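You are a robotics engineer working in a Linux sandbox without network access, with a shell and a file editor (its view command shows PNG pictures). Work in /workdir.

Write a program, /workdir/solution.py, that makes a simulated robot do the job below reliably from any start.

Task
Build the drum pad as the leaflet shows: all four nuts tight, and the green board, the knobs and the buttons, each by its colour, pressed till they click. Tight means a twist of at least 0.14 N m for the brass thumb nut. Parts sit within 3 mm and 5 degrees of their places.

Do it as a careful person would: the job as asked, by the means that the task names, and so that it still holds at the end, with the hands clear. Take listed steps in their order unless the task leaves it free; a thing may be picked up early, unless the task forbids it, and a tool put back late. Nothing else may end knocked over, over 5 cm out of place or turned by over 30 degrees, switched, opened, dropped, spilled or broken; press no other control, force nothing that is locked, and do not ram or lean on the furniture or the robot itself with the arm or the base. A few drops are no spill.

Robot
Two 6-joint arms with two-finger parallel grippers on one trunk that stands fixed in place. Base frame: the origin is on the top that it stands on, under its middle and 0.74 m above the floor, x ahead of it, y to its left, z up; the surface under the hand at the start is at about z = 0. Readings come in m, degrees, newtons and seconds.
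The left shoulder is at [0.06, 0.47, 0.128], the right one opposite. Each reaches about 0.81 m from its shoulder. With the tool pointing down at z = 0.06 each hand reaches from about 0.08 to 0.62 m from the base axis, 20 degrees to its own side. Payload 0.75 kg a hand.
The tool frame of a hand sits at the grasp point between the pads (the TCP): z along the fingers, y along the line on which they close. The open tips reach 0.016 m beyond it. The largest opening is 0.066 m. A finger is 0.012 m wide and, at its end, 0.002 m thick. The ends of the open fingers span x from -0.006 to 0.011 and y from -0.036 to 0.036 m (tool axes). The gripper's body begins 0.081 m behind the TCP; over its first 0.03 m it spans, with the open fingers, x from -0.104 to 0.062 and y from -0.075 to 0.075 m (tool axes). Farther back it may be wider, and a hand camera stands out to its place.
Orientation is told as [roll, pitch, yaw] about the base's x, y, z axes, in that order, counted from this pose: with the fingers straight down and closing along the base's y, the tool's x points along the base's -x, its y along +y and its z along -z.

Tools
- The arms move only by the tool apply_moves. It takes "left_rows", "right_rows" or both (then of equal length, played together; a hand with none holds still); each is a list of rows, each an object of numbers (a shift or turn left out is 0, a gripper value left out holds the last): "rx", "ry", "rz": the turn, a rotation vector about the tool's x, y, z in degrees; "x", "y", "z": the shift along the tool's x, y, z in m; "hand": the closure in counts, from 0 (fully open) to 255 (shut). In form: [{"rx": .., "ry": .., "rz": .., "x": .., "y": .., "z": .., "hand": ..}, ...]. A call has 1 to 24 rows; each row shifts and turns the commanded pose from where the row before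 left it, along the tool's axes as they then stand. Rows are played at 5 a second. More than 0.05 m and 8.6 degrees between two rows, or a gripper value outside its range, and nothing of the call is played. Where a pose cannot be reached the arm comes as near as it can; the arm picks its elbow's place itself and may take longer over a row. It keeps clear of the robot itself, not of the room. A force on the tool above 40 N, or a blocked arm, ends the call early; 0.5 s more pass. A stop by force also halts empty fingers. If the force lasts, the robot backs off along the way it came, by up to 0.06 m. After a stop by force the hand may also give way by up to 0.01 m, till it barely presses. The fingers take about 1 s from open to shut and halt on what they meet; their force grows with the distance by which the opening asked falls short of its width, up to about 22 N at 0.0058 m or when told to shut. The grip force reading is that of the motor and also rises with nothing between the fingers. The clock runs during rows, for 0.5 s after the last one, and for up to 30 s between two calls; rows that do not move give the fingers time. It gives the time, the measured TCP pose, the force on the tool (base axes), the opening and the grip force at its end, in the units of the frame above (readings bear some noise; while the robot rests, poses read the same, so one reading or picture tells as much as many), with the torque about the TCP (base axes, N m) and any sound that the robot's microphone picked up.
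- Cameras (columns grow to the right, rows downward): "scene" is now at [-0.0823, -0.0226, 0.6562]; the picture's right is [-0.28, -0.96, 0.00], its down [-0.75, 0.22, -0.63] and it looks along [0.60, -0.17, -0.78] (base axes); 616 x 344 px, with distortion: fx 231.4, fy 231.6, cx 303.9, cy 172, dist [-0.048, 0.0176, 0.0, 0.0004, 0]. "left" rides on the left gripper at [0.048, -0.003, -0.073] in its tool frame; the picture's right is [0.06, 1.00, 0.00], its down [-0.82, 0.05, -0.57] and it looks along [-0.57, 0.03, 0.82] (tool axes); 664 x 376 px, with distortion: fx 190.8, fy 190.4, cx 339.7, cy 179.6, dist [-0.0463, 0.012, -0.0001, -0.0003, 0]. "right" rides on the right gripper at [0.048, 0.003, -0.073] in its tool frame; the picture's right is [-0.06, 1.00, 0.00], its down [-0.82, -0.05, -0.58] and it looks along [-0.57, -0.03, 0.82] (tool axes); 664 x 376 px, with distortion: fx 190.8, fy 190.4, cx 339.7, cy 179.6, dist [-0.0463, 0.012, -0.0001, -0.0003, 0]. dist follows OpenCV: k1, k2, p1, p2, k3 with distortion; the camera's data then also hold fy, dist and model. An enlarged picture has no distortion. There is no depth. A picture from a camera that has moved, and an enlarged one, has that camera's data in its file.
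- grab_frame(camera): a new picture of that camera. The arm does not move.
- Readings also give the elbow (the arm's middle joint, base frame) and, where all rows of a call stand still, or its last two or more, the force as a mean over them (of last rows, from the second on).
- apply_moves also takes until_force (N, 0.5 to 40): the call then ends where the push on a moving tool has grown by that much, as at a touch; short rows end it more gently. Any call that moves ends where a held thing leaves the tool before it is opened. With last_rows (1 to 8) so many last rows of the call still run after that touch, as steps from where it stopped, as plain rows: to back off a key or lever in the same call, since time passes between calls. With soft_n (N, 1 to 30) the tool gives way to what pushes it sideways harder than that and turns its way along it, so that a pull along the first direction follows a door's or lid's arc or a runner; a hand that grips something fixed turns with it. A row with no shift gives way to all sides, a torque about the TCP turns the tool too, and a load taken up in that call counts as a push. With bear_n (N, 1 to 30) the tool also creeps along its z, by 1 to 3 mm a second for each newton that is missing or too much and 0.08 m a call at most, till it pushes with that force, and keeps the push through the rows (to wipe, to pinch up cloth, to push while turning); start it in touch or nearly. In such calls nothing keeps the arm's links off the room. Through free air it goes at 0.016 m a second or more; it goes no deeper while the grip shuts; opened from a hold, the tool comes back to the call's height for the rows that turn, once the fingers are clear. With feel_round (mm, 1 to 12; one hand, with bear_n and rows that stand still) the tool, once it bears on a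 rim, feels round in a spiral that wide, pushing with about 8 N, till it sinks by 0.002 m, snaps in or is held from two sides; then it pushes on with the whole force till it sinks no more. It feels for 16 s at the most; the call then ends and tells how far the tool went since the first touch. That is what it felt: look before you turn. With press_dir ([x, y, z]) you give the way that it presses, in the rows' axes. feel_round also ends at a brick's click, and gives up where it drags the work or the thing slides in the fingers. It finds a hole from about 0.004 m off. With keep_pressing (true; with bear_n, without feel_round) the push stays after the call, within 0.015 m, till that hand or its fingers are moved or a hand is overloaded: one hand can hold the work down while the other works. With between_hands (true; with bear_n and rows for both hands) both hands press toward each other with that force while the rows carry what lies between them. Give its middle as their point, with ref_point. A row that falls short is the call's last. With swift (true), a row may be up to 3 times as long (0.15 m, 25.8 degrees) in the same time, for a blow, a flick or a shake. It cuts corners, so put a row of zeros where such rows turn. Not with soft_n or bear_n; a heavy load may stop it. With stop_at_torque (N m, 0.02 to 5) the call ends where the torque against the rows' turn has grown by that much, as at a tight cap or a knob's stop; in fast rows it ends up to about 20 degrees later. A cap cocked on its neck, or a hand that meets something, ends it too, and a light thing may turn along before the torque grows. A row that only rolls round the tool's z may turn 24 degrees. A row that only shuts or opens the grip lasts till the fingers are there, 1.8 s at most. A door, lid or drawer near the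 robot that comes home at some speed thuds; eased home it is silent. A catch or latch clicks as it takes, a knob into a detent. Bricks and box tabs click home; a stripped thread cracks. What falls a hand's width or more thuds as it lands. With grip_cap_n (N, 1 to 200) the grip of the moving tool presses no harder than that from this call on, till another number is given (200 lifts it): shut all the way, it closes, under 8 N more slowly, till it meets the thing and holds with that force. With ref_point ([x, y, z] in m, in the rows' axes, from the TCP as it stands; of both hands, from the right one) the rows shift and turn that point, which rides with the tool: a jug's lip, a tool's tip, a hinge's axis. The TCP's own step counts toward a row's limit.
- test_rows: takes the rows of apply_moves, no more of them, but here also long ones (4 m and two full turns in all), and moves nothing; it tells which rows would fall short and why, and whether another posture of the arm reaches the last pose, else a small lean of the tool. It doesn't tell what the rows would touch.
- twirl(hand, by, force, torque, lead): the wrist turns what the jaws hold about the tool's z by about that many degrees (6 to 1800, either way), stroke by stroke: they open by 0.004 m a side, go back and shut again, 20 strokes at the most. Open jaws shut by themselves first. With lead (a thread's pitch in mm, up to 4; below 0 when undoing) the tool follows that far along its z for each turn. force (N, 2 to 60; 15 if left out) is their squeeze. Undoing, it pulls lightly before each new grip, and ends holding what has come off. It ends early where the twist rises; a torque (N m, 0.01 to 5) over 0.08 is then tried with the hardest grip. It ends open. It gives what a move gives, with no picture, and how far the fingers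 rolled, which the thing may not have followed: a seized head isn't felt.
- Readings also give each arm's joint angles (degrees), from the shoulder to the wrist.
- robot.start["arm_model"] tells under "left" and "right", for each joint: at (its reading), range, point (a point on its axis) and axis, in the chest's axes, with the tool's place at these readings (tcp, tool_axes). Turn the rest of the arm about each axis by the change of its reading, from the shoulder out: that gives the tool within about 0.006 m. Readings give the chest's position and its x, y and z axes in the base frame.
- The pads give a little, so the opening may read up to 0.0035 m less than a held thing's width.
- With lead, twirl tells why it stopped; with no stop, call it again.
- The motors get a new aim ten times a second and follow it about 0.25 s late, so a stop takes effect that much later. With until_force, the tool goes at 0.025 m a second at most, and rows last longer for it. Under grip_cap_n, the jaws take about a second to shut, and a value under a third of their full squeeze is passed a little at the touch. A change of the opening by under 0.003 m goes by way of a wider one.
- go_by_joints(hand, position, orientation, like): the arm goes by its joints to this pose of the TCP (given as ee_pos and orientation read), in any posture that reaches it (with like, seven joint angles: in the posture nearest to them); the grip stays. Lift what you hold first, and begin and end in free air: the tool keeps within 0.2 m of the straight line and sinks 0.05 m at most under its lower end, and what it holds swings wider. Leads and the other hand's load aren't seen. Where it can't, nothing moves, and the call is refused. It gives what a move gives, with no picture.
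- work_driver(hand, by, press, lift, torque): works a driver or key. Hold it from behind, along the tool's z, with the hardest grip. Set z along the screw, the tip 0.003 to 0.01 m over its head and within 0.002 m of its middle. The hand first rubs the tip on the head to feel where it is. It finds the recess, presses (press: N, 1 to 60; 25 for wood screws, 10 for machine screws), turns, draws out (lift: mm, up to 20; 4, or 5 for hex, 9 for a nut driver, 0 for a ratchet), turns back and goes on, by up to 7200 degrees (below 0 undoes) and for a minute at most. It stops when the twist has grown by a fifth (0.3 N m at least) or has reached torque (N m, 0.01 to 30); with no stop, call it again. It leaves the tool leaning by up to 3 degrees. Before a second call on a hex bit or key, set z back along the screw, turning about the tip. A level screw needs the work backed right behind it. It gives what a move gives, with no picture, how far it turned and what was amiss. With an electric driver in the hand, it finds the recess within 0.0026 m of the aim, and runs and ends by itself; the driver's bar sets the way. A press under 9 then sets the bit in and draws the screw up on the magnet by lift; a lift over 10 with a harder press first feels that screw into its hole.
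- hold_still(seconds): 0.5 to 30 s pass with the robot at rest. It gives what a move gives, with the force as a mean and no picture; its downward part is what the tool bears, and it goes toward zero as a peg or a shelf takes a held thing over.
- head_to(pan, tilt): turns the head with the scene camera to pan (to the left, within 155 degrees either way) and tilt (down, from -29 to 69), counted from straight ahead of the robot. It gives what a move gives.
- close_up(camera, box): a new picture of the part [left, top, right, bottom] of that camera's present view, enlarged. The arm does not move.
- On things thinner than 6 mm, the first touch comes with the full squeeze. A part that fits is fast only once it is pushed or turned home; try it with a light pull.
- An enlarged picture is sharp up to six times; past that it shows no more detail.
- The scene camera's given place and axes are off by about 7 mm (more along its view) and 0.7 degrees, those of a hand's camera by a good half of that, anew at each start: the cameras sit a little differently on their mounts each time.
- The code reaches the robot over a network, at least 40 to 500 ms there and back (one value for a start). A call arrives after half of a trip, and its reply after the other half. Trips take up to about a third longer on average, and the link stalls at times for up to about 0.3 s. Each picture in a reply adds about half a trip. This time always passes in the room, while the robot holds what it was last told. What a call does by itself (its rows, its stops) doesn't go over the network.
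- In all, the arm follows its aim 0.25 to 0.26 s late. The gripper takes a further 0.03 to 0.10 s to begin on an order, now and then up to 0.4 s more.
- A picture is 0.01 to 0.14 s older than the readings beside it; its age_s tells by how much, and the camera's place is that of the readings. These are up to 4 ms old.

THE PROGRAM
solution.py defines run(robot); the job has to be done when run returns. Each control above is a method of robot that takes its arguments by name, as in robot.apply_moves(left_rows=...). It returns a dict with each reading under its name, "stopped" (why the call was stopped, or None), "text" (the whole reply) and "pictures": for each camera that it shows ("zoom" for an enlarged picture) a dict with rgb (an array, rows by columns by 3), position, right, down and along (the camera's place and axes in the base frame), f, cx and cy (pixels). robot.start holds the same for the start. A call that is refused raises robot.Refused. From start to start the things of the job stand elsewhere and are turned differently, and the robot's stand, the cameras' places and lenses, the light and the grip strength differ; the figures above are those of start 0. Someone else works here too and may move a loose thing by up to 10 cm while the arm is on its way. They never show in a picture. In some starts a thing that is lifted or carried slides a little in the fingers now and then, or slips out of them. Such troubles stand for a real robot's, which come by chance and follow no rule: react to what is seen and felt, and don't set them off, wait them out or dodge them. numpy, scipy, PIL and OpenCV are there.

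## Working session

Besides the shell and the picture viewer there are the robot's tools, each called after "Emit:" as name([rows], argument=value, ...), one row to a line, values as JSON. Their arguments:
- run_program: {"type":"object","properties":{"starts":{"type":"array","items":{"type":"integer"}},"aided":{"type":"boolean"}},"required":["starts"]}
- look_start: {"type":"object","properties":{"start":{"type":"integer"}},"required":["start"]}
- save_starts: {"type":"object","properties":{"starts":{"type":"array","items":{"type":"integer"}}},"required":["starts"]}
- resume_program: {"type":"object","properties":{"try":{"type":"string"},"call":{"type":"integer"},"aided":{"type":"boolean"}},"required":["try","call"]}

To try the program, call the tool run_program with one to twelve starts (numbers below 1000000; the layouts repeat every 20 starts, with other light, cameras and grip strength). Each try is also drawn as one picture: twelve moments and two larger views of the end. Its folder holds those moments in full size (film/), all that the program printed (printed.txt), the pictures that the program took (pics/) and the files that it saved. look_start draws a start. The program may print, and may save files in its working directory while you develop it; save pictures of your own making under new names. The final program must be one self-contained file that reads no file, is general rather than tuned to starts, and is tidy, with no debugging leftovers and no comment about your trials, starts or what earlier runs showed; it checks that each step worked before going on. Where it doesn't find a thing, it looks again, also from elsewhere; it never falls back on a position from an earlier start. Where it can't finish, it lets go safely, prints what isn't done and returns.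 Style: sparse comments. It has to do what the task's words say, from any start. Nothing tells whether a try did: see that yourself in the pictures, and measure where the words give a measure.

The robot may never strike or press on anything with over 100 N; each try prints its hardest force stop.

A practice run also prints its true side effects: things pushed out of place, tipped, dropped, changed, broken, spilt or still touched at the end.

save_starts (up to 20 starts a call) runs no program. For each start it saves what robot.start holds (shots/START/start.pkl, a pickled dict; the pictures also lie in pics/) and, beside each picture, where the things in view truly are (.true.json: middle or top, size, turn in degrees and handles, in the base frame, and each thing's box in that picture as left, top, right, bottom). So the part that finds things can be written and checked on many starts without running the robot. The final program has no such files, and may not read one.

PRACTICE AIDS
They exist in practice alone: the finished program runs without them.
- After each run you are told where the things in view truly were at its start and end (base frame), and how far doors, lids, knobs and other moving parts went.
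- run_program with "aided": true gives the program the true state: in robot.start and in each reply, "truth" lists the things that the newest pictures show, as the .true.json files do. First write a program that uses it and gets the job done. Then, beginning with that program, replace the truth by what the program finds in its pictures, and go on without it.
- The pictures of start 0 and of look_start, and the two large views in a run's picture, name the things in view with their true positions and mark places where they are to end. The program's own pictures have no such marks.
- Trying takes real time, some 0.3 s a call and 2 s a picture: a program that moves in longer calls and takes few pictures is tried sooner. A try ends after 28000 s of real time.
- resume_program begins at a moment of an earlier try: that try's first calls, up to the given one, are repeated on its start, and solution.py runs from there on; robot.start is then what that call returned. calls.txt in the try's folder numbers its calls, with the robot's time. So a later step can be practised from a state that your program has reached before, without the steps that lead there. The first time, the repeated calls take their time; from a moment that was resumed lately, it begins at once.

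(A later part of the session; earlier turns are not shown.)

```bash
cd /workdir; cat src/a_geom.py src/b_edges.py; cat tmp/f1.py; cat dev.py
```

```text
"""Builds the finger drum pad with two soft arms, guided by the hand cameras.

The arms' readings are off by millimetres and degrees, so every picture is fitted to an edge
model of the kit. That gives the hand's true pose, and it trains a model of the arm's error.
Poses are 4 x 4 matrices in the kit's frame: the origin is on the bench under the case's
middle, x points to the case's back, y to its left.
"""
from functools import cache
from itertools import chain, islice, zip_longest

import cv2
import numpy as np
from scipy import ndimage, spatial
from scipy.spatial.transform import Rotation

cv2.setNumThreads(1)
MM = 1e-3
DEG = np.pi / 180
EX, EY, EZ = np.eye(3)
DOWN = np.diag([-1.0, 1.0, -1.0])


# ---------------------------------------------------------------- geometry

def unit(v):
    v = np.asarray(v, float)
    return v / np.maximum(np.linalg.norm(v, axis=-1, keepdims=True), 1e-12)


def norm(v):
    return float(np.linalg.norm(v))


def rot(v):
    return cv2.Rodrigues(np.asarray(v, float))[0]


def rotvec(R):
    s = 0.5 * np.array([R[2, 1] - R[1, 2], R[0, 2] - R[2, 0], R[1, 0] - R[0, 1]])
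    c, n = 0.5 * (np.trace(R) - 1), norm(s)
    if c < -0.99:
        return Rotation.from_matrix(R).as_rotvec()
    return s if n < 1e-9 else s * np.arctan2(n, c) / n


def frame(R=None, p=(0, 0, 0)):
    T = np.eye(4)
    if R is not None:
        T[:3, :3] = R
    T[:3, 3] = p
    return T


def inv(T):
    return frame(T[:3, :3].T, -T[:3, :3].T @ T[:3, 3])


def apply(T, X):
    return np.asarray(X, float) @ T[:3, :3].T + T[:3, 3]


def shifted(T, d):
    return frame(T[:3, :3], T[:3, 3] + d)


def nudged(T, d):
    """T shifted by d[:3] and turned about its own origin by d[3:], both in the outer axes."""
    return frame(rot(d[3:]) @ T[:3, :3], T[:3, 3] + d[:3])


def offset(A, B):
    """The d for which nudged(B, d) is A."""
    return np.r_[A[:3, 3] - B[:3, 3], rotvec(A[:3, :3] @ B[:3, :3].T)]


def square(R):
    U, _, V = np.linalg.svd(np.asarray(R, float))
    return U @ V


def angle_between(a, b):
    return float(np.arccos(np.clip(unit(a) @ unit(b), -1, 1)))


def aligning(a, b):
    """The least rotation that takes direction a to b."""
    axis = np.cross(unit(a), unit(b))
    if norm(axis) < 1e-6:
        axis = np.cross(a, EX if abs(unit(a)[0]) < 0.9 else EY)
    return rot(unit(axis) * angle_between(a, b))


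def heading(a):
    return np.array([np.cos(a), np.sin(a), 0.0])


def pointing_down(yaw):
    return rot(EZ * yaw) @ DOWN


def wrap(a, period=2 * np.pi):
    return (a + period / 2) % period - period / 2


def spread(shift, turn, axes=np.eye(3)):
    """Information matrix of a pose known to so many mm and degrees (numbers or triples)."""
    scaled = np.kron(np.eye(2), axes) / np.r_[np.broadcast_to(shift, 3) * MM, np.broadcast_to(turn, 3) * DEG]
    return scaled @ scaled.T


# ---------------------------------------------------------------- pictures

class Picture:
    """One picture with its lens. told is the camera's pose as the robot reads it, cam the true one."""

    def __init__(self, data):
        self.rgb = np.ascontiguousarray(data["rgb"], np.uint8)
        self.h, self.w = self.rgb.shape[:2]
        self.f = np.array([data["f"], data.get("fy", data["f"])], float)
        self.c = np.array([data["cx"], data["cy"]], float)
        self.dist = np.array(data.get("dist", np.zeros(5)), float)
        self.told = frame(square(np.array([data["right"], data["down"], data["along"]]).T), data["position"])
        self.cam, self.hidden, self.sure, self.height_doubt = self.told, None, False, MM
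        self._lab = None

    @property
    def lab(self):
        if self._lab is None:
            self._lab = cv2.GaussianBlur(to_lab(self.rgb), (0, 0), 0.7)
        return self._lab

    def bend(self, n):
        k1, k2, p1, p2, k3 = self.dist
        x, y = n[..., 0], n[..., 1]
        r2 = np.minimum(x * x + y * y, 6.0)
        g = 1 + r2 * (k1 + r2 * (k2 + r2 * k3))
        return np.stack([x * g + 2 * p1 * x * y + p2 * (r2 + 2 * x * x),
                         y * g + p1 * (r2 + 2 * y * y) + 2 * p2 * x * y], -1)

    def project(self, X):
        """Pixels of points given in the camera's frame."""
        n = X[..., :2] / np.maximum(X[..., 2:], 1e-3)
        return (self.bend(n) if self.dist.any() else n) * self.f + self.c

    def rays(self, uv):
        goal = (np.asarray(uv, float) - self.c) / self.f
        n = goal.copy()
        for _ in range(12 if self.dist.any() else 0):
            n += goal - self.bend(n)
        return np.concatenate([n, np.ones_like(n[..., :1])], -1)

    def pixels(self, X):
        return self.project(apply(inv(self.cam), X))

    def on_level(self, uv, z):
        d = self.rays(uv) @ self.cam[:3, :3].T
        return self.cam[:3, 3] + d * (z - self.cam[2, 3]) / np.minimum(d[..., 2:], -1e-3)

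    def box_round(self, centre, radius):
        """The part of the picture to enlarge for a ball given in the camera's frame."""
        uv = self.project(centre + radius * np.vstack([np.eye(3), -np.eye(3)]))
        size = np.array([self.w, self.h])
        span = size * np.clip((np.ptp(uv, axis=0) / size).max(), 1 / 6, 0.8)
        corner = np.clip(self.project(centre) - span / 2, 0, size - span)
        return [int(v) for v in np.r_[corner, corner + span]]

    def patch(self, centre, radius, grain):
        """A picture that looks straight at a ball, with pixels of the size grain there and with full contrast."""
        X = apply(inv(self.cam), centre)
        R, n, f = aligning(EZ, X), int(radius / grain), norm(X) / grain
        v, u = np.mgrid[-n:n + 1, -n:n + 1]
        uv = self.project(np.dstack([u, v, np.full(u.shape, f)]) @ R.T)
        shrink = norm(uv[n, n + 1] - uv[n, n])
        rgb = cv2.GaussianBlur(self.rgb, (0, 0), 0.35 * min(shrink, 12)) if shrink > 1.3 else self.rgb
        right, down, along = (self.cam[:3, :3] @ R).T
        pic = Picture(dict(rgb=sample(rgb, uv), f=f, cx=n, cy=n, right=right, down=down, along=along, position=self.cam[:3, 3]))
        pic.hidden = ~self.shows(uv)
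        pic.lab[:] *= 8.5 / np.clip(np.percentile(np.linalg.norm(np.dstack(slopes(pic.lab)), axis=2), 95), 4, 8.5)
        return pic

    def sees(self, X, margin=2):
        X = apply(inv(self.cam), X)
        return (np.abs(X[..., :2]).max(-1) < 2.3 * X[..., 2]) & self.shows(self.project(X), margin)

    def shows(self, uv, margin=2):
        u, v = uv[..., 0], uv[..., 1]
        ok = (u >= margin) & (v >= margin) & (u < self.w - 1 - margin) & (v < self.h - 1 - margin)
        if self.hidden is not None:
            ok &= ~self.hidden[np.clip(v + 0.5, 0, self.h - 1).astype(int), np.clip(u + 0.5, 0, self.w - 1).astype(int)]
        return ok


def to_lab(rgb):
    return cv2.cvtColor(rgb.astype(np.float32) / 255, cv2.COLOR_RGB2Lab)


def sample(image, uv):
    """Bilinear samples of an image at an array of pixel places."""
    flat = np.clip(uv.reshape(-1, 2), -9, 9999).astype(np.float32)
    n = len(flat)
    grid = np.resize(flat, (n // 4096 + 1, min(n, 4096), 2))
    out = cv2.remap(image, grid, None, cv2.INTER_LINEAR, borderMode=cv2.BORDER_REPLICATE)
    return out.reshape((-1,) + image.shape[2:])[:n].reshape(uv.shape[:-1] + image.shape[2:])


def slopes(image):
    return [cv2.Sobel(image, cv2.CV_32F, *d) / 8 for d in ((1, 0), (0, 1))]


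# ---------------------------------------------------------------- fitting edge models

ANY = (0, 0, 0)
LIGHTER, DARKER = (1, 0, 0), (-1, 0, 0)


class Edges:
    """Points on a body's edges, each between a flat face and a wall.

    tone is the way that the colour (in Lab) differs inside the body's outline from outside.
    A crease is used whenever its face shows, any other point only where it forms the outline.
    """

    def __init__(self, table=None, blocks=()):
        self.table = np.zeros((0, 17)) if table is None else table
        self.blocks = list(blocks)

    def __add__(self, other):
        return Edges(np.vstack([self.table, other.table]), self.blocks + other.blocks)

    @staticmethod
    def of(points, tangent, face, wall, tone, crease=False, weight=1.0):
        n = len(points)
        columns = [np.broadcast_to(np.asarray(c, float), (n, 3)) for c in (points, tangent, face, wall, unit(tone))]
        return Edges(np.hstack(columns + [np.tile([float(crease), weight], (n, 1))]))

    def at(self, T):
        table = self.table.copy()
        table[:, :3] = apply(T, table[:, :3])
        for k in (3, 6, 9):
            table[:, k:k + 3] = table[:, k:k + 3] @ T[:3, :3].T
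        return Edges(table, [(T @ B, half) for B, half in self.blocks])

    def plain(self):
        """The same edges, with no hue asked of them."""
        table = self.table.copy()
        table[table[:, 13:15].any(1), 12:15] = 0
        return Edges(table, self.blocks)

    def seen_from(self, eye):
        """Rows of place, tangent, inward direction, tone and weight for the points in sight."""
        t = self.table
        view = unit(eye - t[:, :3])
        face, wall = (view * t[:, 6:9]).sum(1), (view * t[:, 9:12]).sum(1)
        keep = ((face > 0.05) & ((wall < 0.03) | (t[:, 15] > 0))) | ((face < 0.03) & (wall > 0.03))
        inward = -np.where((face > 0.05)[:, None], t[:, 9:12], t[:, 6:9] + t[:, 9:12])
        weight = t[:, 16:] * np.linalg.norm(np.cross(view, t[:, 3:6]), axis=1, keepdims=True)
        rows = np.hstack([t[:, :6], inward, t[:, 12:15], weight])[keep]
        return rows[~behind(self.blocks, rows[:, :3], eye)]


def behind(blocks, X, eye):
    """Which points have one of the boxes or drums between them and the eye."""
    hit = np.zeros(len(X), bool)
    for B, half in blocks:
        a = (X - B[:3, 3]) @ B[:3, :3]
        d = (eye - B[:3, 3]) @ B[:3, :3] - a + 1e-9
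        if len(half) == 3:
            t0, t1 = (-half - a) / d, (half - a) / d
        else:
            dd = (d[:, :2] ** 2).sum(1)
            nearest = -(a[:, :2] * d[:, :2]).sum(1) / dd
            chord = np.sqrt(np.maximum(nearest ** 2 - ((a[:, :2] ** 2).sum(1) - half[0] ** 2) / dd, 0))
            t0 = np.stack([nearest - chord, (-half[1] - a[:, 2]) / d[:, 2]], 1)
            t1 = np.stack([nearest + chord, (half[1] - a[:, 2]) / d[:, 2]], 1)
        hit |= np.minimum(np.maximum(t0, t1).min(1), 1) > np.maximum(np.minimum(t0, t1).max(1), 0)
    return hit


def block(x, y, half, z0, z1):
    """A box, or with one half size a drum, that hides what is behind it. The builders take mm."""
    return Edges(blocks=[(frame(None, np.array([x, y, (z0 + z1) / 2]) * MM),
                          (np.r_[half, (z1 - z0) / 2] - 0.15) * MM)])


def line(a, b, face, wall, tone, step=3.0, trim=1.5, **kind):
    a, b = np.array(a, float), np.array(b, float)
    along = unit(b - a)
    points = np.linspace(a + trim * along, b - trim * along, max(2, round(norm(b - a) / step)))
    return Edges.of(points * MM, along, face, wall, tone, **kind)


def oblong(x, y, hx, hy, z, tone, up=1, out=1, **kind):
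    edges = Edges()
    for s in (1, -1):
        edges += line((x + s * hx, y - hy, z), (x + s * hx, y + hy, z), up * EZ, out * s * EX, tone, **kind)
        edges += line((x - hx, y + s * hy, z), (x + hx, y + s * hy, z), up * EZ, out * s * EY, tone, **kind)
    return edges


def cuboid(x, y, hx, hy, z0, z1, tone):
    edges = oblong(x, y, hx, hy, z1, tone, crease=True) + oblong(x, y, hx, hy, z0, tone, up=-1)
    for s in (1, -1):
        for t in (1, -1):
            edges += line((x + s * hx, y + t * hy, z0), (x + s * hx, y + t * hy, z1), s * EX, t * EY, tone)
    return edges + block(x, y, (hx, hy), z0, z1)


def ring(x, y, r, z, tone, up=1, out=1, n=28, **kind):
    a = np.arange(n) * 2 * np.pi / n
    radial = np.stack([np.cos(a), np.sin(a), 0 * a], 1)
    return Edges.of((radial * r + [x, y, z]) * MM, np.cross(EZ, radial), up * EZ, out * radial, tone, **kind)


def flank(x, y, r0, z0, r1, z1, tone, levels=4, n=48, **kind):
    """The sides of a drum or cone; only those on the outline are ever used."""
    a = np.repeat(np.arange(n) * 2 * np.pi / n, levels)
    t = np.tile((np.arange(levels) + 0.7) / (levels + 0.4), n)[:, None]
    before, radial, after = (np.stack([np.cos(a + d), np.sin(a + d), 0 * a], 1) for d in (-np.pi / n, 0, np.pi / n))
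    points = radial * (r0 + t * (r1 - r0)) + EZ * (z0 + t * (z1 - z0)) + [x, y, 0]
    faces = [unit(side * (z1 - z0) + EZ * (r0 - r1)) for side in (before, after)]
    return Edges.of(points * MM, unit(radial * (r1 - r0) + EZ * (z1 - z0)), *faces, tone, **kind)


def traced(pic, shape, T):
    """A shape at pose T in the camera's frame: its points, their pixels and inward normals, tones, weights."""
    rows = shape.seen_from(inv(T)[:3, 3])
    X = apply(T, rows[:, :3])
    uv = pic.project(X)
    keep = (X[:, 2] > 0.02) & (np.abs(X[:, :2]).max(1) < 2.3 * X[:, 2]) & pic.shows(uv)
    rows, X, uv = rows[keep], X[keep], uv[keep]
    slope = np.stack([(pic.project(X + 1e-5 * e) - uv) / 1e-5 for e in np.eye(3)], -1)
    along = unit(np.einsum("nij,nj->ni", slope, rows[:, 3:6] @ T[:3, :3].T))
    normal = along[:, ::-1] * [1, -1]
    inward = np.einsum("nij,nj->ni", slope, rows[:, 6:9] @ T[:3, :3].T)
    normal *= np.where((normal * inward).sum(1) < 0, -1, 1)[:, None]
    return X, uv, normal, np.einsum("ni,nij->nj", normal, slope), rows[:, 9:12], rows[:, 12]


def edge_strength(pic, uv, normal, tone, steps, blur=1.0):
    """The colour step across each point's edge, at the given distances along its normal."""
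    along = normal[:, ::-1] * [1, -1]
    at = uv[:, None] + normal[:, None] * steps[None, :, None]
    side = np.array([-1.0, 0, 1.0])[:, None, None, None] * blur * along[None, :, None]
    half = blur * normal[None, :, None]
    step = (sample(pic.lab, at + side + half) - sample(pic.lab, at + side - half)).mean(0)
    signed = np.einsum("nsc,nc->ns", step, tone)
    strength = np.where(tone.any(1)[:, None], signed, np.linalg.norm(step, axis=2))
    return np.maximum(strength, 0) * pic.shows(at, 1)


def nearest_edges(pic, uv, normal, tone, reach):
    """For each point the distance to the picture's best edge near it, and how distinct that is."""
    pitch = max(0.5, reach / 10)
    steps = np.arange(-np.ceil(reach / pitch) - 1, np.ceil(reach / pitch) + 2) * pitch
    g = edge_strength(pic, uv, normal, tone, steps, max(1.0, pitch * 0.7))
    mid = g[:, 1:-1]
    peak = (mid >= g[:, :-2]) & (mid > g[:, 2:]) & (mid > 1.5)
    merit = peak * np.sqrt(mid) * np.exp(-0.5 * (steps[1:-1] / (0.8 * reach)) ** 2)
    k, i = merit.argmax(1) + 1, np.arange(len(uv))
    a, b, c = g[i, k - 1], g[i, k], g[i, k + 1]
    distance = steps[k] + pitch * np.clip(0.5 * (a - c) / np.minimum(a - 2 * b + c, -1e-6), -0.5, 0.5)
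    return distance, (merit.max(1) > 0) * np.clip((b - 1.0) / 6.0, 0, 1)


class Fit:
    """A fitted pose, its information matrix, the share of the model's edges found, and their count."""

    def __init__(self, pose, info, share, count):
        self.pose, self.info, self.share, self.count = pose, info, share, count


def fit(views, shape, pose, prior, reaches, moving_camera=False, guess=None):
    """Fits a shape's pose in views, pairs of a picture and its camera's pose.

    With moving_camera the shape stands still, and pose is that of the tool that carries the cameras.
    prior is the information matrix of the given pose, guess another pose to begin from.
    """
    T = pose if guess is None else guess
    info, share, count = np.zeros((6, 6)), 0.0, 0.0
    for reach in reaches:
        J, r, w, weight, near = [], [], [], [], []
        for pic, cam in views:
            world = T @ cam if moving_camera else cam
            X, uv, normal, slope, tone, wt = traced(pic, shape, inv(world) if moving_camera else inv(cam) @ T)
            if len(X) == 0:
                continue
            scale = max(1.5, reach * pic.f[0] / views[0][0].f[0])
            distance, clear = nearest_edges(pic, uv, normal, tone, scale)
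            g = slope @ world[:3, :3].T * (-1 if moving_camera else 1)
            J.append(np.hstack([g, np.cross(apply(world, X) - T[:3, 3], g)]))
            r.append(distance), w.append(clear * wt), weight.append(wt), near.append(np.full(len(X), scale))
        if sum(map(len, r)) < 6:
            return Fit(T, np.zeros((6, 6)), 0.0, 0.0)
        J, r, w, weight, near = map(np.concatenate, (J, r, w, weight, near))
        d, away = np.zeros(6), offset(T, pose)
        for narrow in (1.0, 0.6, 0.4, 0.35):
            k = w / (1 + ((r - J @ d) / (narrow * near)) ** 2) ** 2 / (0.6 * near) ** 2
            info = J.T @ (J * k[:, None])
            d = np.linalg.solve(info + prior, J.T @ (k * r) - prior @ away)
        T = nudged(T, d)
        count = float((w * np.exp(-0.5 * ((r - J @ d) / (0.5 * near)) ** 2)).sum())
        share = count / weight.sum()
    return Fit(T, info, share, count)


def likely_views(pic, shape, cams, count):
    """Of many camera poses close to the first, the indices of those that best explain the blurred picture."""
    X, _, normal, _, tone, _ = traced(pic, shape, inv(cams[0]))
    if len(X) < 10:
        return [0]
    some = slice(None, None, len(X) // 220 + 1)
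    X, normal, tone = apply(cams[0], X[some]), normal[some], tone[some]
    soft, scores = slopes(cv2.GaussianBlur(pic.lab, (0, 0), 3.0)), []
    for batch in np.array_split(np.array(cams), len(cams) // 300 + 1):
        uv = pic.project((X[None] - batch[:, None, :3, 3]) @ batch[:, :3, :3])
        step = sum(sample(s, uv) * normal[None, :, k, None] for k, s in enumerate(soft))
        scores.append((np.tanh((step * tone).sum(2) / 1.2) * pic.shows(uv)).sum(1))
    return list(np.argsort(-np.concatenate(scores))[:count])
import sys;sys.path.insert(0,'/workdir')
from dev import *
L=Log('034_start219');ims=[]
for n in (17,19,21,32):
    p=L.pic(n);m=L.meta[n];p.hidden=None
    ims.append(label(draw(p,finger_shape(m['width']),inv(m['mount']),1),str(n)))
mont(ims,'/workdir/tmp/a.png',2,0.9)
import glob,json,pickle,sys,os
from PIL import Image
from mont import mont
for _f in sorted(glob.glob('/workdir/src/*.py')): exec(compile(open(_f).read(),_f,'exec'))
np.set_printoptions(precision=2,suppress=True,linewidth=200)
def loadpic(base):
    d=json.load(open(base+'.json'));d['rgb']=np.array(Image.open(base+'.png').convert('RGB'));return Picture(d)
def rect(P,cam,z,x0,x1,y0,y1,s=5,grid=10):
    xs=np.arange(x1,x0,-1/s);ys=np.arange(y1,y0,-1/s)
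    X=np.stack(list(np.meshgrid(xs,ys,indexing='ij'))+[np.full((len(xs),len(ys)),z)],-1)*MM
    im=sample(P.rgb,P.project(apply(inv(cam),X))).copy()
    im=(255*(im/255.)**.7).astype(np.uint8)
    for x in range(int(np.ceil(x0/grid))*grid,int(x1),grid):
        for y in range(int(np.ceil(y0/grid))*grid,int(y1),grid):
            cv2.circle(im,(int((y1-y)*s),int((x1-x)*s)),1,(255,0,255) if x and y else (0,255,0),-1)
        cv2.putText(im,str(x),(0,int((x1-x)*s)+4),0,.4,(255,255,0),1)
    for y in range(int(np.ceil(y0/grid))*grid,int(y1),grid): cv2.putText(im,str(y),(int((y1-y)*s)-10,10),0,.35,(255,255,0),1)
    return Image.fromarray(im)
def draw(pic,shape,T,s=2,im=None,col=(255,0,255)):
    im=cv2.resize(pic.rgb,None,fx=s,fy=s,interpolation=cv2.INTER_CUBIC) if im is None else np.array(im)
    X,uv,n,_,_,_=traced(pic,shape,T)
    for p in uv: cv2.circle(im,tuple(int(round(v*16)) for v in (p+.5)*s-.5),12,col,-1,cv2.LINE_AA,4)
    return Image.fromarray(im)
def label(im,t):
    a=np.array(im);cv2.putText(a,t,(4,16),0,.55,(0,0,0),3);cv2.putText(a,t,(4,16),0,.55,(255,255,0),1);return Image.fromarray(a)
def tune(build,x,sig,reaches,verbose=True):
    """build(x)-> list of (pic, shape in camera frame with fixed topology); x dict."""
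    keys=list(sig);x0=np.array([x[k] for k in keys],float);S=np.array([sig[k] for k in keys],float)
    for reach in reaches:
        base=build(x);G=[]
        for pic,sh in base:
            s2=Edges(sh.table.copy(),sh.blocks);s2.table[:,16]=np.arange(len(sh.table))
            X,uv,n,sl,tone,idx=traced(pic,s2,np.eye(4));idx=idx.astype(int)
            r,w=nearest_edges(pic,uv,n,tone,reach) if len(idx) else (np.zeros(0),)*2
            G.append((idx,sl,r,w*sh.table[idx,16]/(1+(r/(.4*reach))**2)**2))
        J=[]
        for k in keys:
            y=dict(x);y[k]+=1e-4
            J.append(np.concatenate([((b.table[g[0],:3]-a.table[g[0],:3])*g[1]).sum(1)/1e-4 for (_,a),(_,b),g in zip(base,build(y),G)]))
        J=np.array(J).T;r=np.concatenate([g[2] for g in G]);w=np.concatenate([g[3] for g in G])/(.4*reach)**2
        cur=np.array([x[k] for k in keys])
        d=np.linalg.solve(J.T@(J*w[:,None])+np.diag(1/S**2),J.T@(w*r)-(cur-x0)/S**2)
        for k,v in zip(keys,d):x[k]+=v
    if verbose:print('rms',round(np.sqrt((w*r*r).sum()/w.sum()),2),'in',round(float((w*(.4*reach)**2).mean()),2))
    return x
U6=np.r_[[MM]*3,[DEG]*3]
exec(open('/workdir/dbg.py').read())
def entries(run):
    f=open(f'/workdir/runs/{run}/log.pkl','rb');out=[]
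    while True:
        try:out.append(pickle.load(f))
        except Exception:return out
class Log:
    def __init__(s,run):
        s.run=run;s.E=entries(run);s.start=s.E[0][2]
        files=[f[:-4] for f in sorted(glob.glob(f'/workdir/runs/{run}/pics/*.png'),key=lambda f:int(os.path.basename(f).split('_')[0]))]
        ns=[e[0] for e in s.E if e[1]=='call' and e[2] in('grab_frame','close_up')]
        files=[f for f in files if not os.path.basename(f).startswith('000_')]
        s.files=dict(zip(ns,files[len(files)-len(ns):] if len(files)>len(ns) else files));s.meta={e[0]:e[2] for e in s.E if e[1]=='pic'}
        s.calls={e[0]:e[2:] for e in s.E if e[1]=='call'}
        pl=[t for t in s.start.get('truth') or [] if t['name']=='top plate']
        s.c=np.array([pl[0]['centre'][0],pl[0]['centre'][1]-.232,0]) if pl else None
    def pic(s,n):
        P=loadpic(s.files[n]);m=s.meta.get(n);P.n=n;P.run=s.run;P.truth=s.calls[n][2].get('truth');P.meta=m
        if m:
            P.cam=m['cam']
            if m['hidden'] is not None:P.hidden=cv2.imdecode(m['hidden'],0)>0
        return P
    def of(s,k):return [(e[0],)+e[2:] for e in s.E if e[1]==k]
def img(P,g=.8):return label(Image.fromarray((255*(P.rgb/255.)**g).astype(np.uint8)),str(getattr(P,'n','')))
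def loadjob(run,n):
    n=max(k for k in (int(f.split('check_')[1][:-4]) for f in glob.glob(f'/workdir/runs/{run}/check_*.pkl')) if k<=n)
    class R:Refused=KeyError
    _D.back=open(f'/workdir/runs/{run}/check_{n}.pkl','rb');R.start=pickle.load(_D.back)[0];_D.robot=R
    return resumed(Job(R),R)
```

```bash
cd /workdir; cat src/c_kin.py src/d_kit.py src/e_parts.py src/f_bench.py src/h_head.py
```

```text
# ---------------------------------------------------------------- an arm's kinematics

def turn_z(a):
    c, s = np.cos(a), np.sin(a)
    return np.array([[c, -s, 0], [s, c, 0], [0, 0, 1]])


def turn_y(a):
    c, s = np.cos(a), np.sin(a)
    return np.array([[c, 0, s], [0, 1, 0], [-s, 0, c]])


class Linkage:
    """Angles are waist, shoulder from upright, elbow from straight, forearm roll, wrist pitch, tool roll."""

    LOW = np.array([-170, -80, 9, -100, -95, -168]) * DEG
    HIGH = np.array([170, 78, 155, 100, 123, 168]) * DEG

    def __init__(self, start, side):
        model = start["arm_model"][side]
        chest = frame(np.array(start["chest axes"]).T, start["chest position"])
        points = apply(chest, model["point"])
        self.shoulder, elbow, wrist = points[1], points[3], points[5]
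        self.upper, self.fore = norm(elbow - self.shoulder), norm(wrist - elbow)
        self.first_pose = chest @ frame(square(np.array(model["tool_axes"]).T), model["tcp"])
        self.hand = EZ * norm(self.first_pose[:3, 3] - wrist)

    def chain(self, q):
        R1 = turn_z(q[0])
        elbow = self.shoulder + self.upper * (R1 @ turn_y(q[1]))[:, 2]
        R3 = R1 @ turn_y(q[1] + q[2])
        wrist = elbow + self.fore * R3[:, 2]
        R4 = R3 @ turn_z(q[3])
        R = R4 @ turn_y(q[4]) @ turn_z(q[5])
        axes = np.array([EZ, R1[:, 1], R1[:, 1], R3[:, 2], R4[:, 1], R[:, 2]])
        return frame(R, wrist + R @ self.hand), axes, np.array([self.shoulder, self.shoulder, elbow, wrist, wrist, wrist])

    def pose(self, q):
        return self.chain(q)[0]

    def jacobian(self, q, point=(0, 0, 0)):
        T, axes, origins = self.chain(q)
        return np.vstack([np.cross(axes, apply(T, point) - origins).T, axes.T])

    def angles(self, T):
        """The elbow-up angles for a tool pose; out of reach the elbow's is zero."""
        w = apply(T, -self.hand) - self.shoulder
        a, b = self.upper, self.fore
        q3 = np.arccos(np.clip((w @ w - a * a - b * b) / (2 * a * b), -1, 1))
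        q2 = np.arctan2(np.hypot(w[0], w[1]), w[2]) - np.arctan2(b * np.sin(q3), a + b * np.cos(q3))
        q1 = np.arctan2(w[1], w[0])
        M = (turn_z(q1) @ turn_y(q2 + q3)).T @ T[:3, :3]
        q4 = wrap(np.arctan2(M[1, 2], M[0, 2]), np.pi)
        M = turn_z(q4).T @ M
        return np.array([q1, q2, q3, q4, np.arctan2(M[0, 2], M[2, 2]), np.arctan2(M[1, 0], M[1, 1])])


# ---------------------------------------------------------------- the kit, in mm

MAT_TOP, CASE_FLOOR, CASE_TOP, LID_LEVEL, STUD_TOP, PLATE_THICK = 9.3, 20.3, 54.3, 54.9, 66.3, 3.0
MAT_HALF = (166.5, 336.6)
WOOD = (0, 0.6, 1)
STUDS = [(65, -85), (-65, -85), (-65, 85), (65, 85)]
SHAFTS = [(36, 52), (36, -52)]
BUTTON_HOLES = [(x, y) for x in (-5, -47) for y in (44, 0, -44)]


def place(x, y, z, yaw=0.0):
    return frame(turn_z(yaw * DEG), np.array([x, y, z]) * MM)


def mat_shape():
    return oblong(0.3, 0, *MAT_HALF, 8.3, (0, -0.3, -1), step=8, trim=10)


def battens():
    """The strips on which the board and the plate lie ready."""
    return sum((block(135.5, s * 46 - 231, (20, 2.5), 0, 15.3) + block(0, s * 68 + 232, (67, 3.3), 0, 21) for s in (1, -1)), Edges())


def case_outside():
    e = oblong(0, 0, 79.6, 99.66, CASE_TOP, WOOD, step=4)
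    for s in (1, -1):
        e += block(s * 75, 0, (4.7, 99.7), 9, CASE_TOP) + block(0, s * 95, (79.7, 4.7), 9, CASE_TOP)
        for t in (1, -1):
            e += block(s * 62.2, t * 82.2, (8, 8), 9, CASE_TOP)
    return e


def case_front():
    """The front wall and its name plate, which stay in sight when the top plate is on."""
    e = line((-79.6, -99, 21.4), (-79.6, 99, 21.4), -EX, -EZ, WOOD, step=4, crease=True)
    for s in (1, -1):
        e += line((-79.6, s * 99.5, 22), (-79.6, s * 99.5, 48), -EX, s * EY, WOOD, step=2, crease=True)
        e += line((-79.6, s * 35.3, 31), (-79.6, s * 35.3, 43), -EX, s * EY, LIGHTER, step=1, crease=True)
        e += line((-79.6, -35, 36.85 + s * 5.9), (-79.6, 35, 36.85 + s * 5.9), -EX, s * EZ, LIGHTER, crease=True)
    return e


def case_inside():
    e = oblong(0, 0, 70.2, 90.27, CASE_TOP, LIGHTER, out=-1, crease=True, trim=18, step=5)
    for s in (1, -1):
        e += oblong(36.1, s * 58, 13.2, 4.2, 27.15, LIGHTER)
        for t in (1, -1):
            corner = (s * 54.2, t * 74.27, CASE_TOP)
            e += line((s * 54.2, t * 90.27, CASE_TOP), corner, EZ, -s * EX, LIGHTER, crease=True)
            e += line((s * 70.2, t * 74.27, CASE_TOP), corner, EZ, -t * EY, LIGHTER, crease=True)
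    e += ring(-29.85, 40, 23.7, 26.25, LIGHTER, n=48) + ring(-29.85, 40, 21.38, 26.25, LIGHTER, out=-1, n=48)
    return e + oblong(-29.85, -37.9, 16.33, 27.23, 27.15, LIGHTER) + oblong(-29.85, -37.9, 14.2, 25.1, 27.15, LIGHTER, out=-1)


def battery_bay():
    return sum((block(-29.85 + s * 15.25, -37.9, (1.2, 27.2), 20, 27.3) + block(-29.85, -37.9 + s * 26.15, (16.3, 1.2), 20, 27.3)
                for s in (1, -1)), Edges())


def speaker_ring():
    return sum((block(22.4, 0, (1.6, 6.5), 20, 26.4).at(place(-29.85, 40, 0, a)) for a in range(0, 360, 30)), Edges())


def plate_shape():
    e = oblong(30, 0, 10.46, 25.44, 15.1, DARKER) + oblong(30, 0, 10.46, 25.44, PLATE_THICK, DARKER, up=-1)
    for z, up in ((PLATE_THICK, 1), (0, -1)):
        e += oblong(0, 0, 80, 100, z, LIGHTER, up=up, trim=6, step=4)
        for holes, radius, n in ((STUDS, 3.13, 12), (SHAFTS, 4.2, 12), (BUTTON_HOLES, 12.0, 28)):
            for x, y in holes:
                e += ring(x, y, radius, z, LIGHTER, up, -1, n)
    return e + block(30, 0, (10.46, 25.44), PLATE_THICK, 15.1)


def finger_shape(width):
    """The outline of the finger ends as the hand's own camera sees it."""
    e, t = Edges(), np.linspace(0.06, 1, 14)[:, None]
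    for s in (1, -1):
        y = s * width / 2 / MM
        for a, b, wall in (((9.0, y, 16), (15.3, y + s * 12.6, -14), s * EY),
                           ((8.7, y, 16), (-1.3, y, 16), EZ),
                           ((-1.6, y, 16), (-12.1, y + s * 2.9, -14), -EX)):
            a, b = np.array(a), np.array(b)
            e += Edges.of((a + t * (b - a)) * MM, unit(b - a), unit([48, 0, -89]), wall, DARKER, crease=True)
    return e


# ---------------------------------------------------------------- the loose parts, in mm

RED, GREEN, BLUE, YELLOW = (0, 1, 0.4), (-0.1, -1, 0.3), (-0.3, 0.2, -1), (0, -0.15, 1)
BRASS, PURPLE, DARK_PURPLE = (-0.35, 0, 1), (0, 1, -0.6), (-0.3, 1, -0.6)


def button_shape(tone):
    e = ring(0, 0, 10.2, 0, tone, up=-1, crease=True) + ring(0, 0, 11.8, 2.7, tone, up=-1) + flank(0, 0, 11.8, 3, 11.8, 15, tone, 7)
    e += ring(0, 0, 14.55, 16.1, tone, up=-1, crease=True) + flank(0, 0, 14.55, 17, 14.55, 22, tone, 3)
    e += ring(0, 0, 14.55, 22.85, tone) + ring(0, 0, 10.77, 24.3, DARKER, crease=True) + ring(0, 0, 10.25, 26.8, ANY)
    return e + block(0, 0, (10.2,), 0, 26.8) + block(0, 0, (11.8,), 2.7, 16.5) + block(0, 0, (14.55,), 16.1, 22.85)


def nut_shape():
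    e = ring(0, 0, 5.8, 0, BRASS, up=-1, crease=True, n=20) + flank(0, 0, 5.8, 0, 5.8, 4, BRASS, 3)
    e += ring(0, 0, 10.66, 4.7, BRASS, up=-1) + flank(0, 0, 10.66, 5, 10.66, 12, BRASS, 5) + ring(0, 0, 10.66, 12.2, BRASS)
    e += ring(0, 0, 10.05, 3.9, ANY, up=-1, crease=True) + ring(0, 0, 10.05, 13, ANY, crease=True)
    e += ring(0, 0, 3.38, 13, LIGHTER, out=-1, crease=True) + ring(0, 0, 2.8, 0, LIGHTER, -1, -1, crease=True)
    return e + block(0, 0, (5.8,), 0, 13) + block(0, 0, (10.66,), 4.45, 12.2)


def knob_shape():
    e = ring(0, 0, 10.46, 0, DARKER, up=-1) + flank(0, 0, 10.5, 0, 10.5, 16, DARKER, 8)
    e += ring(0, 0, 4, 0, LIGHTER, -1, -1, crease=True) + ring(0, 0, 10.35, 0, ANY, -1, -1, crease=True)
    return e + ring(0, 0, 9.23, 16.56, LIGHTER, crease=True) + block(0, 0, (10.4,), 0, 15) + block(0, 0, (9.2,), 0, 16.5)


def speaker_shape():
    e = ring(0, 0, 19.9, 0, ANY, up=-1, n=40, weight=0.3) + ring(0, 0, 20, 2.6, ANY, n=40, crease=True)
    e += ring(0, 0, 11, 6.5, DARKER, up=-1) + flank(0, 0, 11, 7, 11, 15, DARKER)
    e += ring(0, 0, 11, 14.9, LIGHTER, up=-1) + ring(0, 0, 11, 15.6, ANY)
    return e + block(0, 0, (10.9,), 0, 15.5) + block(0, 0, (19.9,), 0, 2.4)


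def battery_shape():
    e = block(0, 0, (12.6, 23.6), 0.3, 16.1)
    for s in (1, -1):
        e += line((-12.6, s * 12.5, 16.5), (12.6, s * 12.5, 16.5), EZ, -s * EY, DARK_PURPLE, crease=True)
        for t in (1, -1):
            z = 8.25 + t * 7.9
            e += line((-12.6, s * 23.65, z), (12.6, s * 23.65, z), t * EZ, s * EY, PURPLE)
            e += line((s * 12.8, -12, z), (s * 12.8, 12, z), t * EZ, s * EX, ANY)
            e += line((t * 13.1, s * 12.5, 0), (t * 13.1, s * 12.5, 16.5), t * EX, -s * EY, DARK_PURPLE, crease=True)
            e += line((t * 12.65, s * 23.65, 0), (t * 12.65, s * 23.65, 16.5), t * EX, s * EY, PURPLE)
            for end in (1, -1):
                e += line((s * 12.65, end * 12.5, z), (s * 12.65, end * 24, z), t * EZ, s * EX, PURPLE)
    return e


def board_shape():
    e = oblong(0, 0, 16.05, 66.1, 1.5, GREEN, trim=3) + oblong(0, 0, 16.05, 66.1, 0, GREEN, up=-1, trim=3)
    for s in (1, -1):
        e += ring(0, s * 31, 2.64, 1.5, ANY, out=-1, n=12) + cuboid(0, s * 52.1, 6.35, 6.4, 1.5, 8.8, ANY)
        e += flank(0, s * 52.1, 3, 16, 3, 41, ANY, 8) + ring(0, s * 52.1, 2.1, 42.6, ANY, n=10, crease=True)
        e += block(0, s * 52.1, (3,), 9, 42.6)
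    return e + cuboid(0, 0, 9.84, 16.85, 1.5, 14.2, ANY) + block(0, 0, (16, 66), 0, 1.5)


def tinted(first, last, chroma):
    """A test for Lab colours with a hue from first to last degrees and at least that chroma."""
    def test(lab):
        hue = np.degrees(np.arctan2(lab[..., 2], lab[..., 1]))
        return ((hue - first) % 360 < last - first) & (np.hypot(lab[..., 1], lab[..., 2]) > chroma)
    return test


def grey(lab):
    return np.clip((24 - np.hypot(lab[..., 1], lab[..., 2])) / 20, 0, 1)


class Kind:
    """A kind of part, with its origin in the middle of its underside.

    grips lists the width between the fingers, the hand's turn about the part (None: any) and the point held.
    cues lists the tones (None: its colour) and radii of the spots by which it stands out.
    colour tests its pixels, and coloured is the share of them that should pass.
    rests lists the tilts at which it lies still; folds is how many turns of it look alike (0: all).
    A part that is hued is fitted to the edges of its own colour alone.
    """

    def __init__(self, name, count, shape, height, grips, cues, colour, coloured=0.75, rests=(0,), folds=0, hued=False, slab=Edges()):
        self.name, self.count, self.rests, self.folds = name, count, rests, folds
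        self.shape, self.plain, self.blocks = shape, shape if hued else shape.plain(), shape.blocks + slab.blocks
        self.grips = [(width * MM, turn, np.array(point) * MM) for width, turn, point in grips]
        self.cues, self.colour, self.coloured, self.middle = cues, colour, coloured, EZ * height / 2 * MM
        rim = np.array([heading(a) for a in np.arange(12) * 30 * DEG])
        box = np.array([(x, y, 0) for x in (-1, 0, 1) for y in np.linspace(-1, 1, 5)])
        self.hulls = [np.vstack([apply(B, (rim * half[0] if len(half) == 2 else box * half) + s * half[-1] * EZ)
                                 for s in (1, -1)]) for B, half in self.blocks]
        self.corners = np.vstack(self.hulls + [2 * self.middle])
        self.radius = np.linalg.norm(self.corners - self.middle, axis=1).max()
        self.grain = np.sqrt(self.radius / 0.012) * 0.5 * MM

    def height(self, R):
        """How high its middle is when it lies on something, turned by R."""
        return -((self.corners - self.middle) @ R[2]).min()

    def at(self, R, middle):
        return frame(R, middle - R @ self.middle)

    def tipped(self, T, angle):
        return [self.at(rot(heading(a) * angle) @ T[:3, :3], apply(T, self.middle)) for a in np.arange(6) * 60 * DEG]

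    def attitudes(self, tilt):
        """Rotations with a tilt in degrees, so closely spaced that a fit can start from one of them."""
        span = 2 * np.pi / (self.folds or 1)
        n = int(span * (1 if self.folds else 0.7 * np.sin(tilt * DEG)) * self.radius / (5 * self.grain)) + 1
        axes = [heading(a * DEG) for a in range(0, 360, 60)] if self.folds and tilt not in self.rests else [EY]
        return [turn_z(span * k / n) @ rot(axis * tilt * DEG) for k in range(n) for axis in axes]


def button_kind(name, count, tone, *hues):
    return Kind(name + " button", count, button_shape(tone), 28, [(29, None, (0, 0, 21))], [(None, 13), (tone, 13)], tinted(*hues),
                rests=(0, 78, 180))


YELLOW_BUTTON, GREEN_BUTTON = button_kind("yellow", 2, YELLOW, 62, 110, 11), button_kind("green", 1, GREEN, 115, 185, 14)
RED_BUTTON, BLUE_BUTTON = button_kind("red", 2, RED, 0, 50, 22), button_kind("blue", 1, BLUE, 262, 293, 15)
NUT = Kind("nut", 4, nut_shape(), 13, [(22, None, (0, 0, 8.5))], [(BRASS, 9), (DARKER, 2.7)], tinted(50, 150, 5), rests=(0, 90, 180))
KNOB = Kind("knob", 2, knob_shape(), 17, [(21, None, (0, 0, 10))], [(None, 10), (DARKER, 9), (BLUE, 10)], grey, 0.55, (0, 90, 180))
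SPEAKER = Kind("speaker", 1, speaker_shape(), 16, [(22, None, (0, 0, 12.5)), (40, None, (0, 0, 2))],
               [(None, 17), (DARKER, 8), (BLUE, 17), (LIGHTER, 15)], grey, 0.45, (0, 124, 180))
BATTERY = Kind("battery", 1, battery_shape(), 16.5, [(26, 90, (0, 0, 13.5)), (48, 0, (0, 0, 13.5))], [(None, 27)],
               tinted(288, 350, 10), 0.38, (0, 90), 2, hued=True)
BOARD = Kind("board", 1, board_shape(), 43, [(20, 90, (0, 0, 9.5)), (34, 0, (0, 0, 9.5))], [(None, 55)],
             tinted(115, 185, 12), 0.42, folds=2)
PLATE = Kind("plate", 1, plate_shape(), 15, [(21, 90, (30, 0, 10.5))], [(None, 80), (DARKER, 20)], grey, 0.45,
             folds=1, slab=block(0, 0, (80, 100), 0, PLATE_THICK))
KINDS = [PLATE, BOARD, GREEN_BUTTON, RED_BUTTON, BLUE_BUTTON, BATTERY, SPEAKER, YELLOW_BUTTON, KNOB, NUT]


class Part:
    """merit tells how well it explained its picture. While it is held, in_hand is its pose in the tool's frame,
    and source the pose that it was taken from."""

    def __init__(self, kind, pose, merit=0.0):
        self.kind, self.pose, self.merit = kind, pose, merit
        self.in_hand, self.source, self.examined, self.placed, self.failures = None, None, False, False, 0

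    @property
    def middle(self):
        return apply(self.pose, self.kind.middle)

    @property
    def tilt(self):
        return angle_between(self.pose[:3, 2], EZ)

    def blocks(self):
        return [(self.pose @ B, half) for B, half in self.kind.blocks]

    def overlaps(self, other):
        inside = min(distance(self.blocks(), other.middle), distance(other.blocks(), self.middle))
        return inside < 0.005 or norm(self.middle - other.middle) < 0.015


# ---------------------------------------------------------------- what stands on the bench

class Trouble(Exception):
    """A step didn't work out."""


def distance(blocks, X):
    """How far each point is from the nearest of the boxes and drums; negative inside."""
    nearest = np.full(X.shape[:-1], 1.0)
    for B, half in blocks:
        a = (X - B[:3, 3]) @ B[:3, :3]
        if len(half) == 2:
            a = np.stack([np.hypot(a[..., 0], a[..., 1]), a[..., 2]], -1)
        d = np.abs(a) - half
        nearest = np.minimum(nearest, np.linalg.norm(np.maximum(d, 0), axis=-1) + np.minimum(d.max(-1), 0))
    return nearest


def within(blocks, X, margin):
    """Those of the blocks that may come within a margin of the points."""
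    apart = spatial.distance.cdist([B[:3, 3] for B, _ in blocks], X.reshape(-1, 3)).min(1)
    return [b for b, d in zip(blocks, apart) if d < b[1].sum() + margin]


@cache
def hand_points(width):
    """Points on the fingers, the gripper's body and its camera, and the extra berth that each needs."""
    points = [(x, s * (width / 2 / MM + thick), 16 - t, 0.05 * t) for t in (0, 6, 13, 21, 31, 45, 62, 80)
              for x in (-2 - 0.35 * t, 3.7, 9.5 + 0.2 * t) for s in (1, -1) for thick in (0, 2 + 0.4 * t)]
    points += [(x, y, z, 8) for x in np.linspace(-104, 62, 6) for y in np.linspace(-75, 75, 5) for z in (-81, -135)
               if z == -81 or abs(y) == 75 or x in (-104, 62)]
    points += [(x, y, -62, 6) for x in (36, 64) for y in (-22, 22)] + [(0, 0, -200, 60)]
    points = np.array(points) * MM
    return points[:, :3], points[:, 3]


class Bench:
    """The landmarks, the fixed obstacles and the parts. base, case and lid are the poses of the robot,
    the case and the fitted plate. blanks are finds that came to nothing at a close look. strayed is
    the kind of a part that may have come to lie anywhere, also in or on the case."""

    def __init__(self, shoulders):
        self.shoulders = shoulders
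        self.stand = block(0, 0, (30,), 0, 500).at(frame(turn_y(-11 * DEG))) + block(0, 0, (58,), 0, 25)
        for x, y, _ in np.array(shoulders) / MM:
            self.stand += block(x, y, (104,), 0, 14) + block(x, y, (66,), 0, 150)
        self.base, self.case, self.lid, self.parts = np.eye(4), np.eye(4), None, []
        self.clutter, self.sounds, self.blanks, self.strayed = np.zeros((0, 3)), [], [], None
        self.arrange()
        self.floors, self.walls = self.floors[:1], self.stand.blocks

    def arrange(self):
        """Takes up new poses of the robot, the case or the plate."""
        leaflet = block(0, 0, (8, 213), 0, 305).at(frame(turn_y(29 * DEG), (0.2, 0, 0)))
        floors = block(0, 0, (2000, 2000), -500, 0.15) + block(0, 0, np.add(MAT_HALF, 4), -50, MAT_TOP + 0.15)
        floors += block(0, 0, (80, 100), 0, CASE_FLOOR + 0.15).at(self.case)
        case, lid, self.decoys = case_outside().at(self.case), Edges(), []
        if self.lid is None:
            self.work, self.decoys = case + case_inside().at(self.case), (battery_bay() + speaker_ring()).at(self.case).blocks
        else:
            self.work, lid = Edges(blocks=case.blocks) + PLATE.shape.at(self.lid), Edges(blocks=PLATE.blocks).at(self.lid)
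            self.decoys = lid.blocks[:1]
        studs = sum((block(x, y, (2.6,), 0, STUD_TOP) for x, y in STUDS), Edges()).at(self.case)
        self.landmarks = mat_shape() + self.work
        self.floors, self.walls = (floors + lid).blocks, (self.stand.at(self.base) + leaflet + battens() + case + studs + lid).blocks

    def move_case(self, pose, lid_change):
        for part in self.parts:
            if part.placed:
                part.pose = pose @ inv(self.case) @ part.pose
        self.case, self.lid = pose, None if self.lid is None else lid_change @ self.lid
        self.arrange()

    def level(self, point):
        """The height of what lies under a point."""
        return max(B[2, 3] + half[2] for B, half in self.floors if (np.abs(apply(inv(B), point))[:2] < half[:2]).all())

    def over_case(self, point, margin):
        return all(np.abs(apply(inv(self.case), point)[:2]) < np.array([0.08, 0.1]) + margin)

    def loose(self, kind=None):
        return [part for part in self.parts if not part.placed and part.in_hand is None and kind in (None, part.kind)]

    def forget(self, part):
        self.parts = [other for other in self.parts if other is not part]

    def lose(self, part):
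        """A part that fell is first sought right under where it was missed."""
        foot = np.r_[part.middle[:2], max(self.level(part.middle), CASE_TOP * MM * self.over_case(part.middle, 0))]
        part.pose, part.in_hand, part.examined = frame(part.pose[:3, :3], foot), None, False

    def discount(self, part):
        self.forget(part)
        self.blanks.append(part)

    def in_reach(self, point):
        return min(norm((apply(self.base, shoulder) - point)[:2]) for shoulder in self.shoulders) < 0.72 and point[0] < 0.33

    def take_in(self, seen):
        """Adds parts that were just seen, and drops the records that they outdate. Those on the case wait for a close look."""
        self.parts = [old for old in self.parts if old not in self.loose() or not any(map(old.overlaps, seen))]
        for kind in {part.kind for part in seen}:
            new = [part.middle for part in seen if part.kind is kind]
            close = any(part.examined for part in seen if part.kind is kind)
            stale = [old for old in self.loose(kind) if close or not self.over_case(old.middle, 0)]
            room = kind.count - len(new) - sum(part.kind is kind and part not in self.loose() for part in self.parts)
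            for old in sorted(stale, key=lambda old: -np.linalg.norm(new - old.middle, axis=1).min())[max(room, 0):]:
                self.forget(old)
        self.parts += seen

    def listen(self, reply):
        for row in reply["text"].splitlines():
            if row.startswith("heard:"):
                self.sounds += [sound.strip() for sound in row[6:].split(",")]
        return reply

    def part_blocks(self, without=()):
        return [b for part in self.parts if part not in without for b in part.blocks()]

    def obstacles(self, *without):
        return self.floors + self.walls + self.part_blocks(without)

    def sight(self):
        return self.landmarks + Edges(blocks=self.part_blocks())


# ---------------------------------------------------------------- the head camera

def rough_kit(pic):
    """The kit's pose in the base frame, from the blue mat with the dark case in its middle."""
    x, y = np.mgrid[-200:201:5, -370:371:5]
    on_mat, on_case = (np.abs(x) < MAT_HALF[0]) & (np.abs(y) < MAT_HALF[1]), (np.abs(x - 15) < 95) & (np.abs(y) < 103)
    pattern = np.dstack([on_mat & ~on_case, 0.5 * on_case]).astype(np.float32)
    grid = np.dstack([*np.mgrid[-50:801:5, -650:651:5], np.full((171, 261), MAT_TOP)]) * MM
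    found = []
    for yaw in np.arange(-30, 31, 3) * DEG:
        lab = sample(pic.lab, pic.pixels(grid @ turn_z(yaw).T))
        blue = np.tanh((np.percentile(lab[..., 2], 60) - 18 - lab[..., 2]) / 5)
        dark = np.tanh((0.55 * np.percentile(lab[..., 0], 60) - lab[..., 0]) / 8)
        match = cv2.matchTemplate(np.dstack([blue, 0.5 * dark]).astype(np.float32), pattern, cv2.TM_CCOEFF_NORMED)
        i, j = np.unravel_index(match.argmax(), match.shape)
        found.append((match[i, j], frame(turn_z(yaw), turn_z(yaw) @ (grid[i + 40, j + 74] * [1, 1, 0]))))
    return max(found, key=lambda f: f[0])[1]


class Head:
    def __init__(self, robot, bench):
        self.robot, self.bench = robot, bench
        self.whole, self.correction = None, np.eye(4)

    def picture(self, box):
        pic = Picture(self.robot.close_up(camera="scene", box=box)["pictures"]["zoom"])
        pic.cam = self.correction @ pic.told
        note_picture(pic)  #dbg
        return pic

    def zoom(self, point, radius):
        return self.picture(self.whole.box_round(apply(inv(self.correction @ self.whole.told), point), radius))

    def find_kit(self):
        for pan, tilt in ((-5, 56), (-12, 50), (8, 50), (0, 42)):
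            self.robot.head_to(pan=pan, tilt=tilt)
            self.whole = Picture(self.robot.grab_frame(camera="scene")["pictures"]["scene"])
            self.correction = inv(rough_kit(self.whole))
            views = [(pic, pic.cam) for pic in (self.zoom(np.array([0, y, 0.02]), 0.2) for y in (-0.15, 0.15))]
            found = max((fit(views, self.bench.landmarks, np.eye(4), spread(20, 0.8), [20, 14, 10, 6, 4, 2, 1.5],
                             guess=place(x, y, 0)) for x in (-8, 8) for y in (-8, 8)), key=lambda f: f.count)
            say("kit", found.share, inv(self.correction)[:3, 3] / MM, offset(found.pose, np.eye(4)) / U6)  #dbg
            if found.share > 0.45:
                self.correction = inv(found.pose) @ self.correction
                self.whole.cam = self.correction @ self.whole.told
                level = turn_z(rotvec(self.correction[:3, :3])[2])
                self.bench.base = frame(level, (self.whole.cam[:3, 3] - level @ self.whole.told[:3, 3]) * [1, 1, 0])
                self.bench.arrange()
                return
        raise Trouble("the case wasn't found")

    def tiles(self):
        """Enlarged pictures that together show the bench as far as the arms reach."""
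        spots = [(x, y, 0) for x in (0.56, 0.32, 0.11) for y in (-0.26, 0.2)]
        return [self.zoom(apply(self.bench.base, spot), 0.165) for spot in spots]

    def find_case(self):
        """Follows the case, which can slide on the mat, and the plate, which has play on the studs."""
        bench = self.bench
        pic = self.zoom(bench.case[:3, 3] + 0.05 * EZ, 0.11)
        views, prior = [(pic, pic.cam)], spread((30, 30, 0.01), (0.01, 0.01, 10))
        cover = Edges(blocks=bench.part_blocks()).at(inv(bench.case))
        for span in (0, 12, 30):
            guesses = {(x * span, y * span, a * span / 3) for x in (-1, 0, 1) for y in (-1, 0, 1) for a in (-1, 0, 1)}
            top = max((fit(views, bench.work.at(inv(bench.case)) + cover, bench.case, prior, [12, 8, 5, 3, 2, 1.5],
                           guess=bench.case @ place(x, y, 0, yaw)) for x, y, yaw in guesses), key=lambda f: f.count)
            if top.share > 0.6:
                front = fit(views, case_front() + cover, top.pose, prior, [5, 3, 2, 1.5])
                say("case", top.share, offset(top.pose, bench.case) / U6, front.share, offset(front.pose, np.eye(4)) / U6)  #dbg
                bench.move_case(front.pose if bench.lid is not None and front.share > 0.6 else top.pose, top.pose @ inv(bench.case))
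                return

    def find_plate(self, pose, hand):
        """Where the plate is, given its height and the pose of the hand that holds it."""
        cover = (block(-21, 0, (92, 82), -190, -72) + block(-8, 0, (32, 50), -80, 16)).at(inv(pose) @ hand)
        pic = self.zoom(pose[:3, 3], 0.1)
        found = fit([(pic, pic.cam)], PLATE.shape + cover, pose, spread((4, 4, 0.01), (0.01, 0.01, 2)), [8, 5, 3, 2, 1.5])
        say("head plate", found.share, found.count, offset(found.pose, pose) / U6)  #dbg
        return found.pose if found.share > 0.5 and found.count > 60 else pose
```

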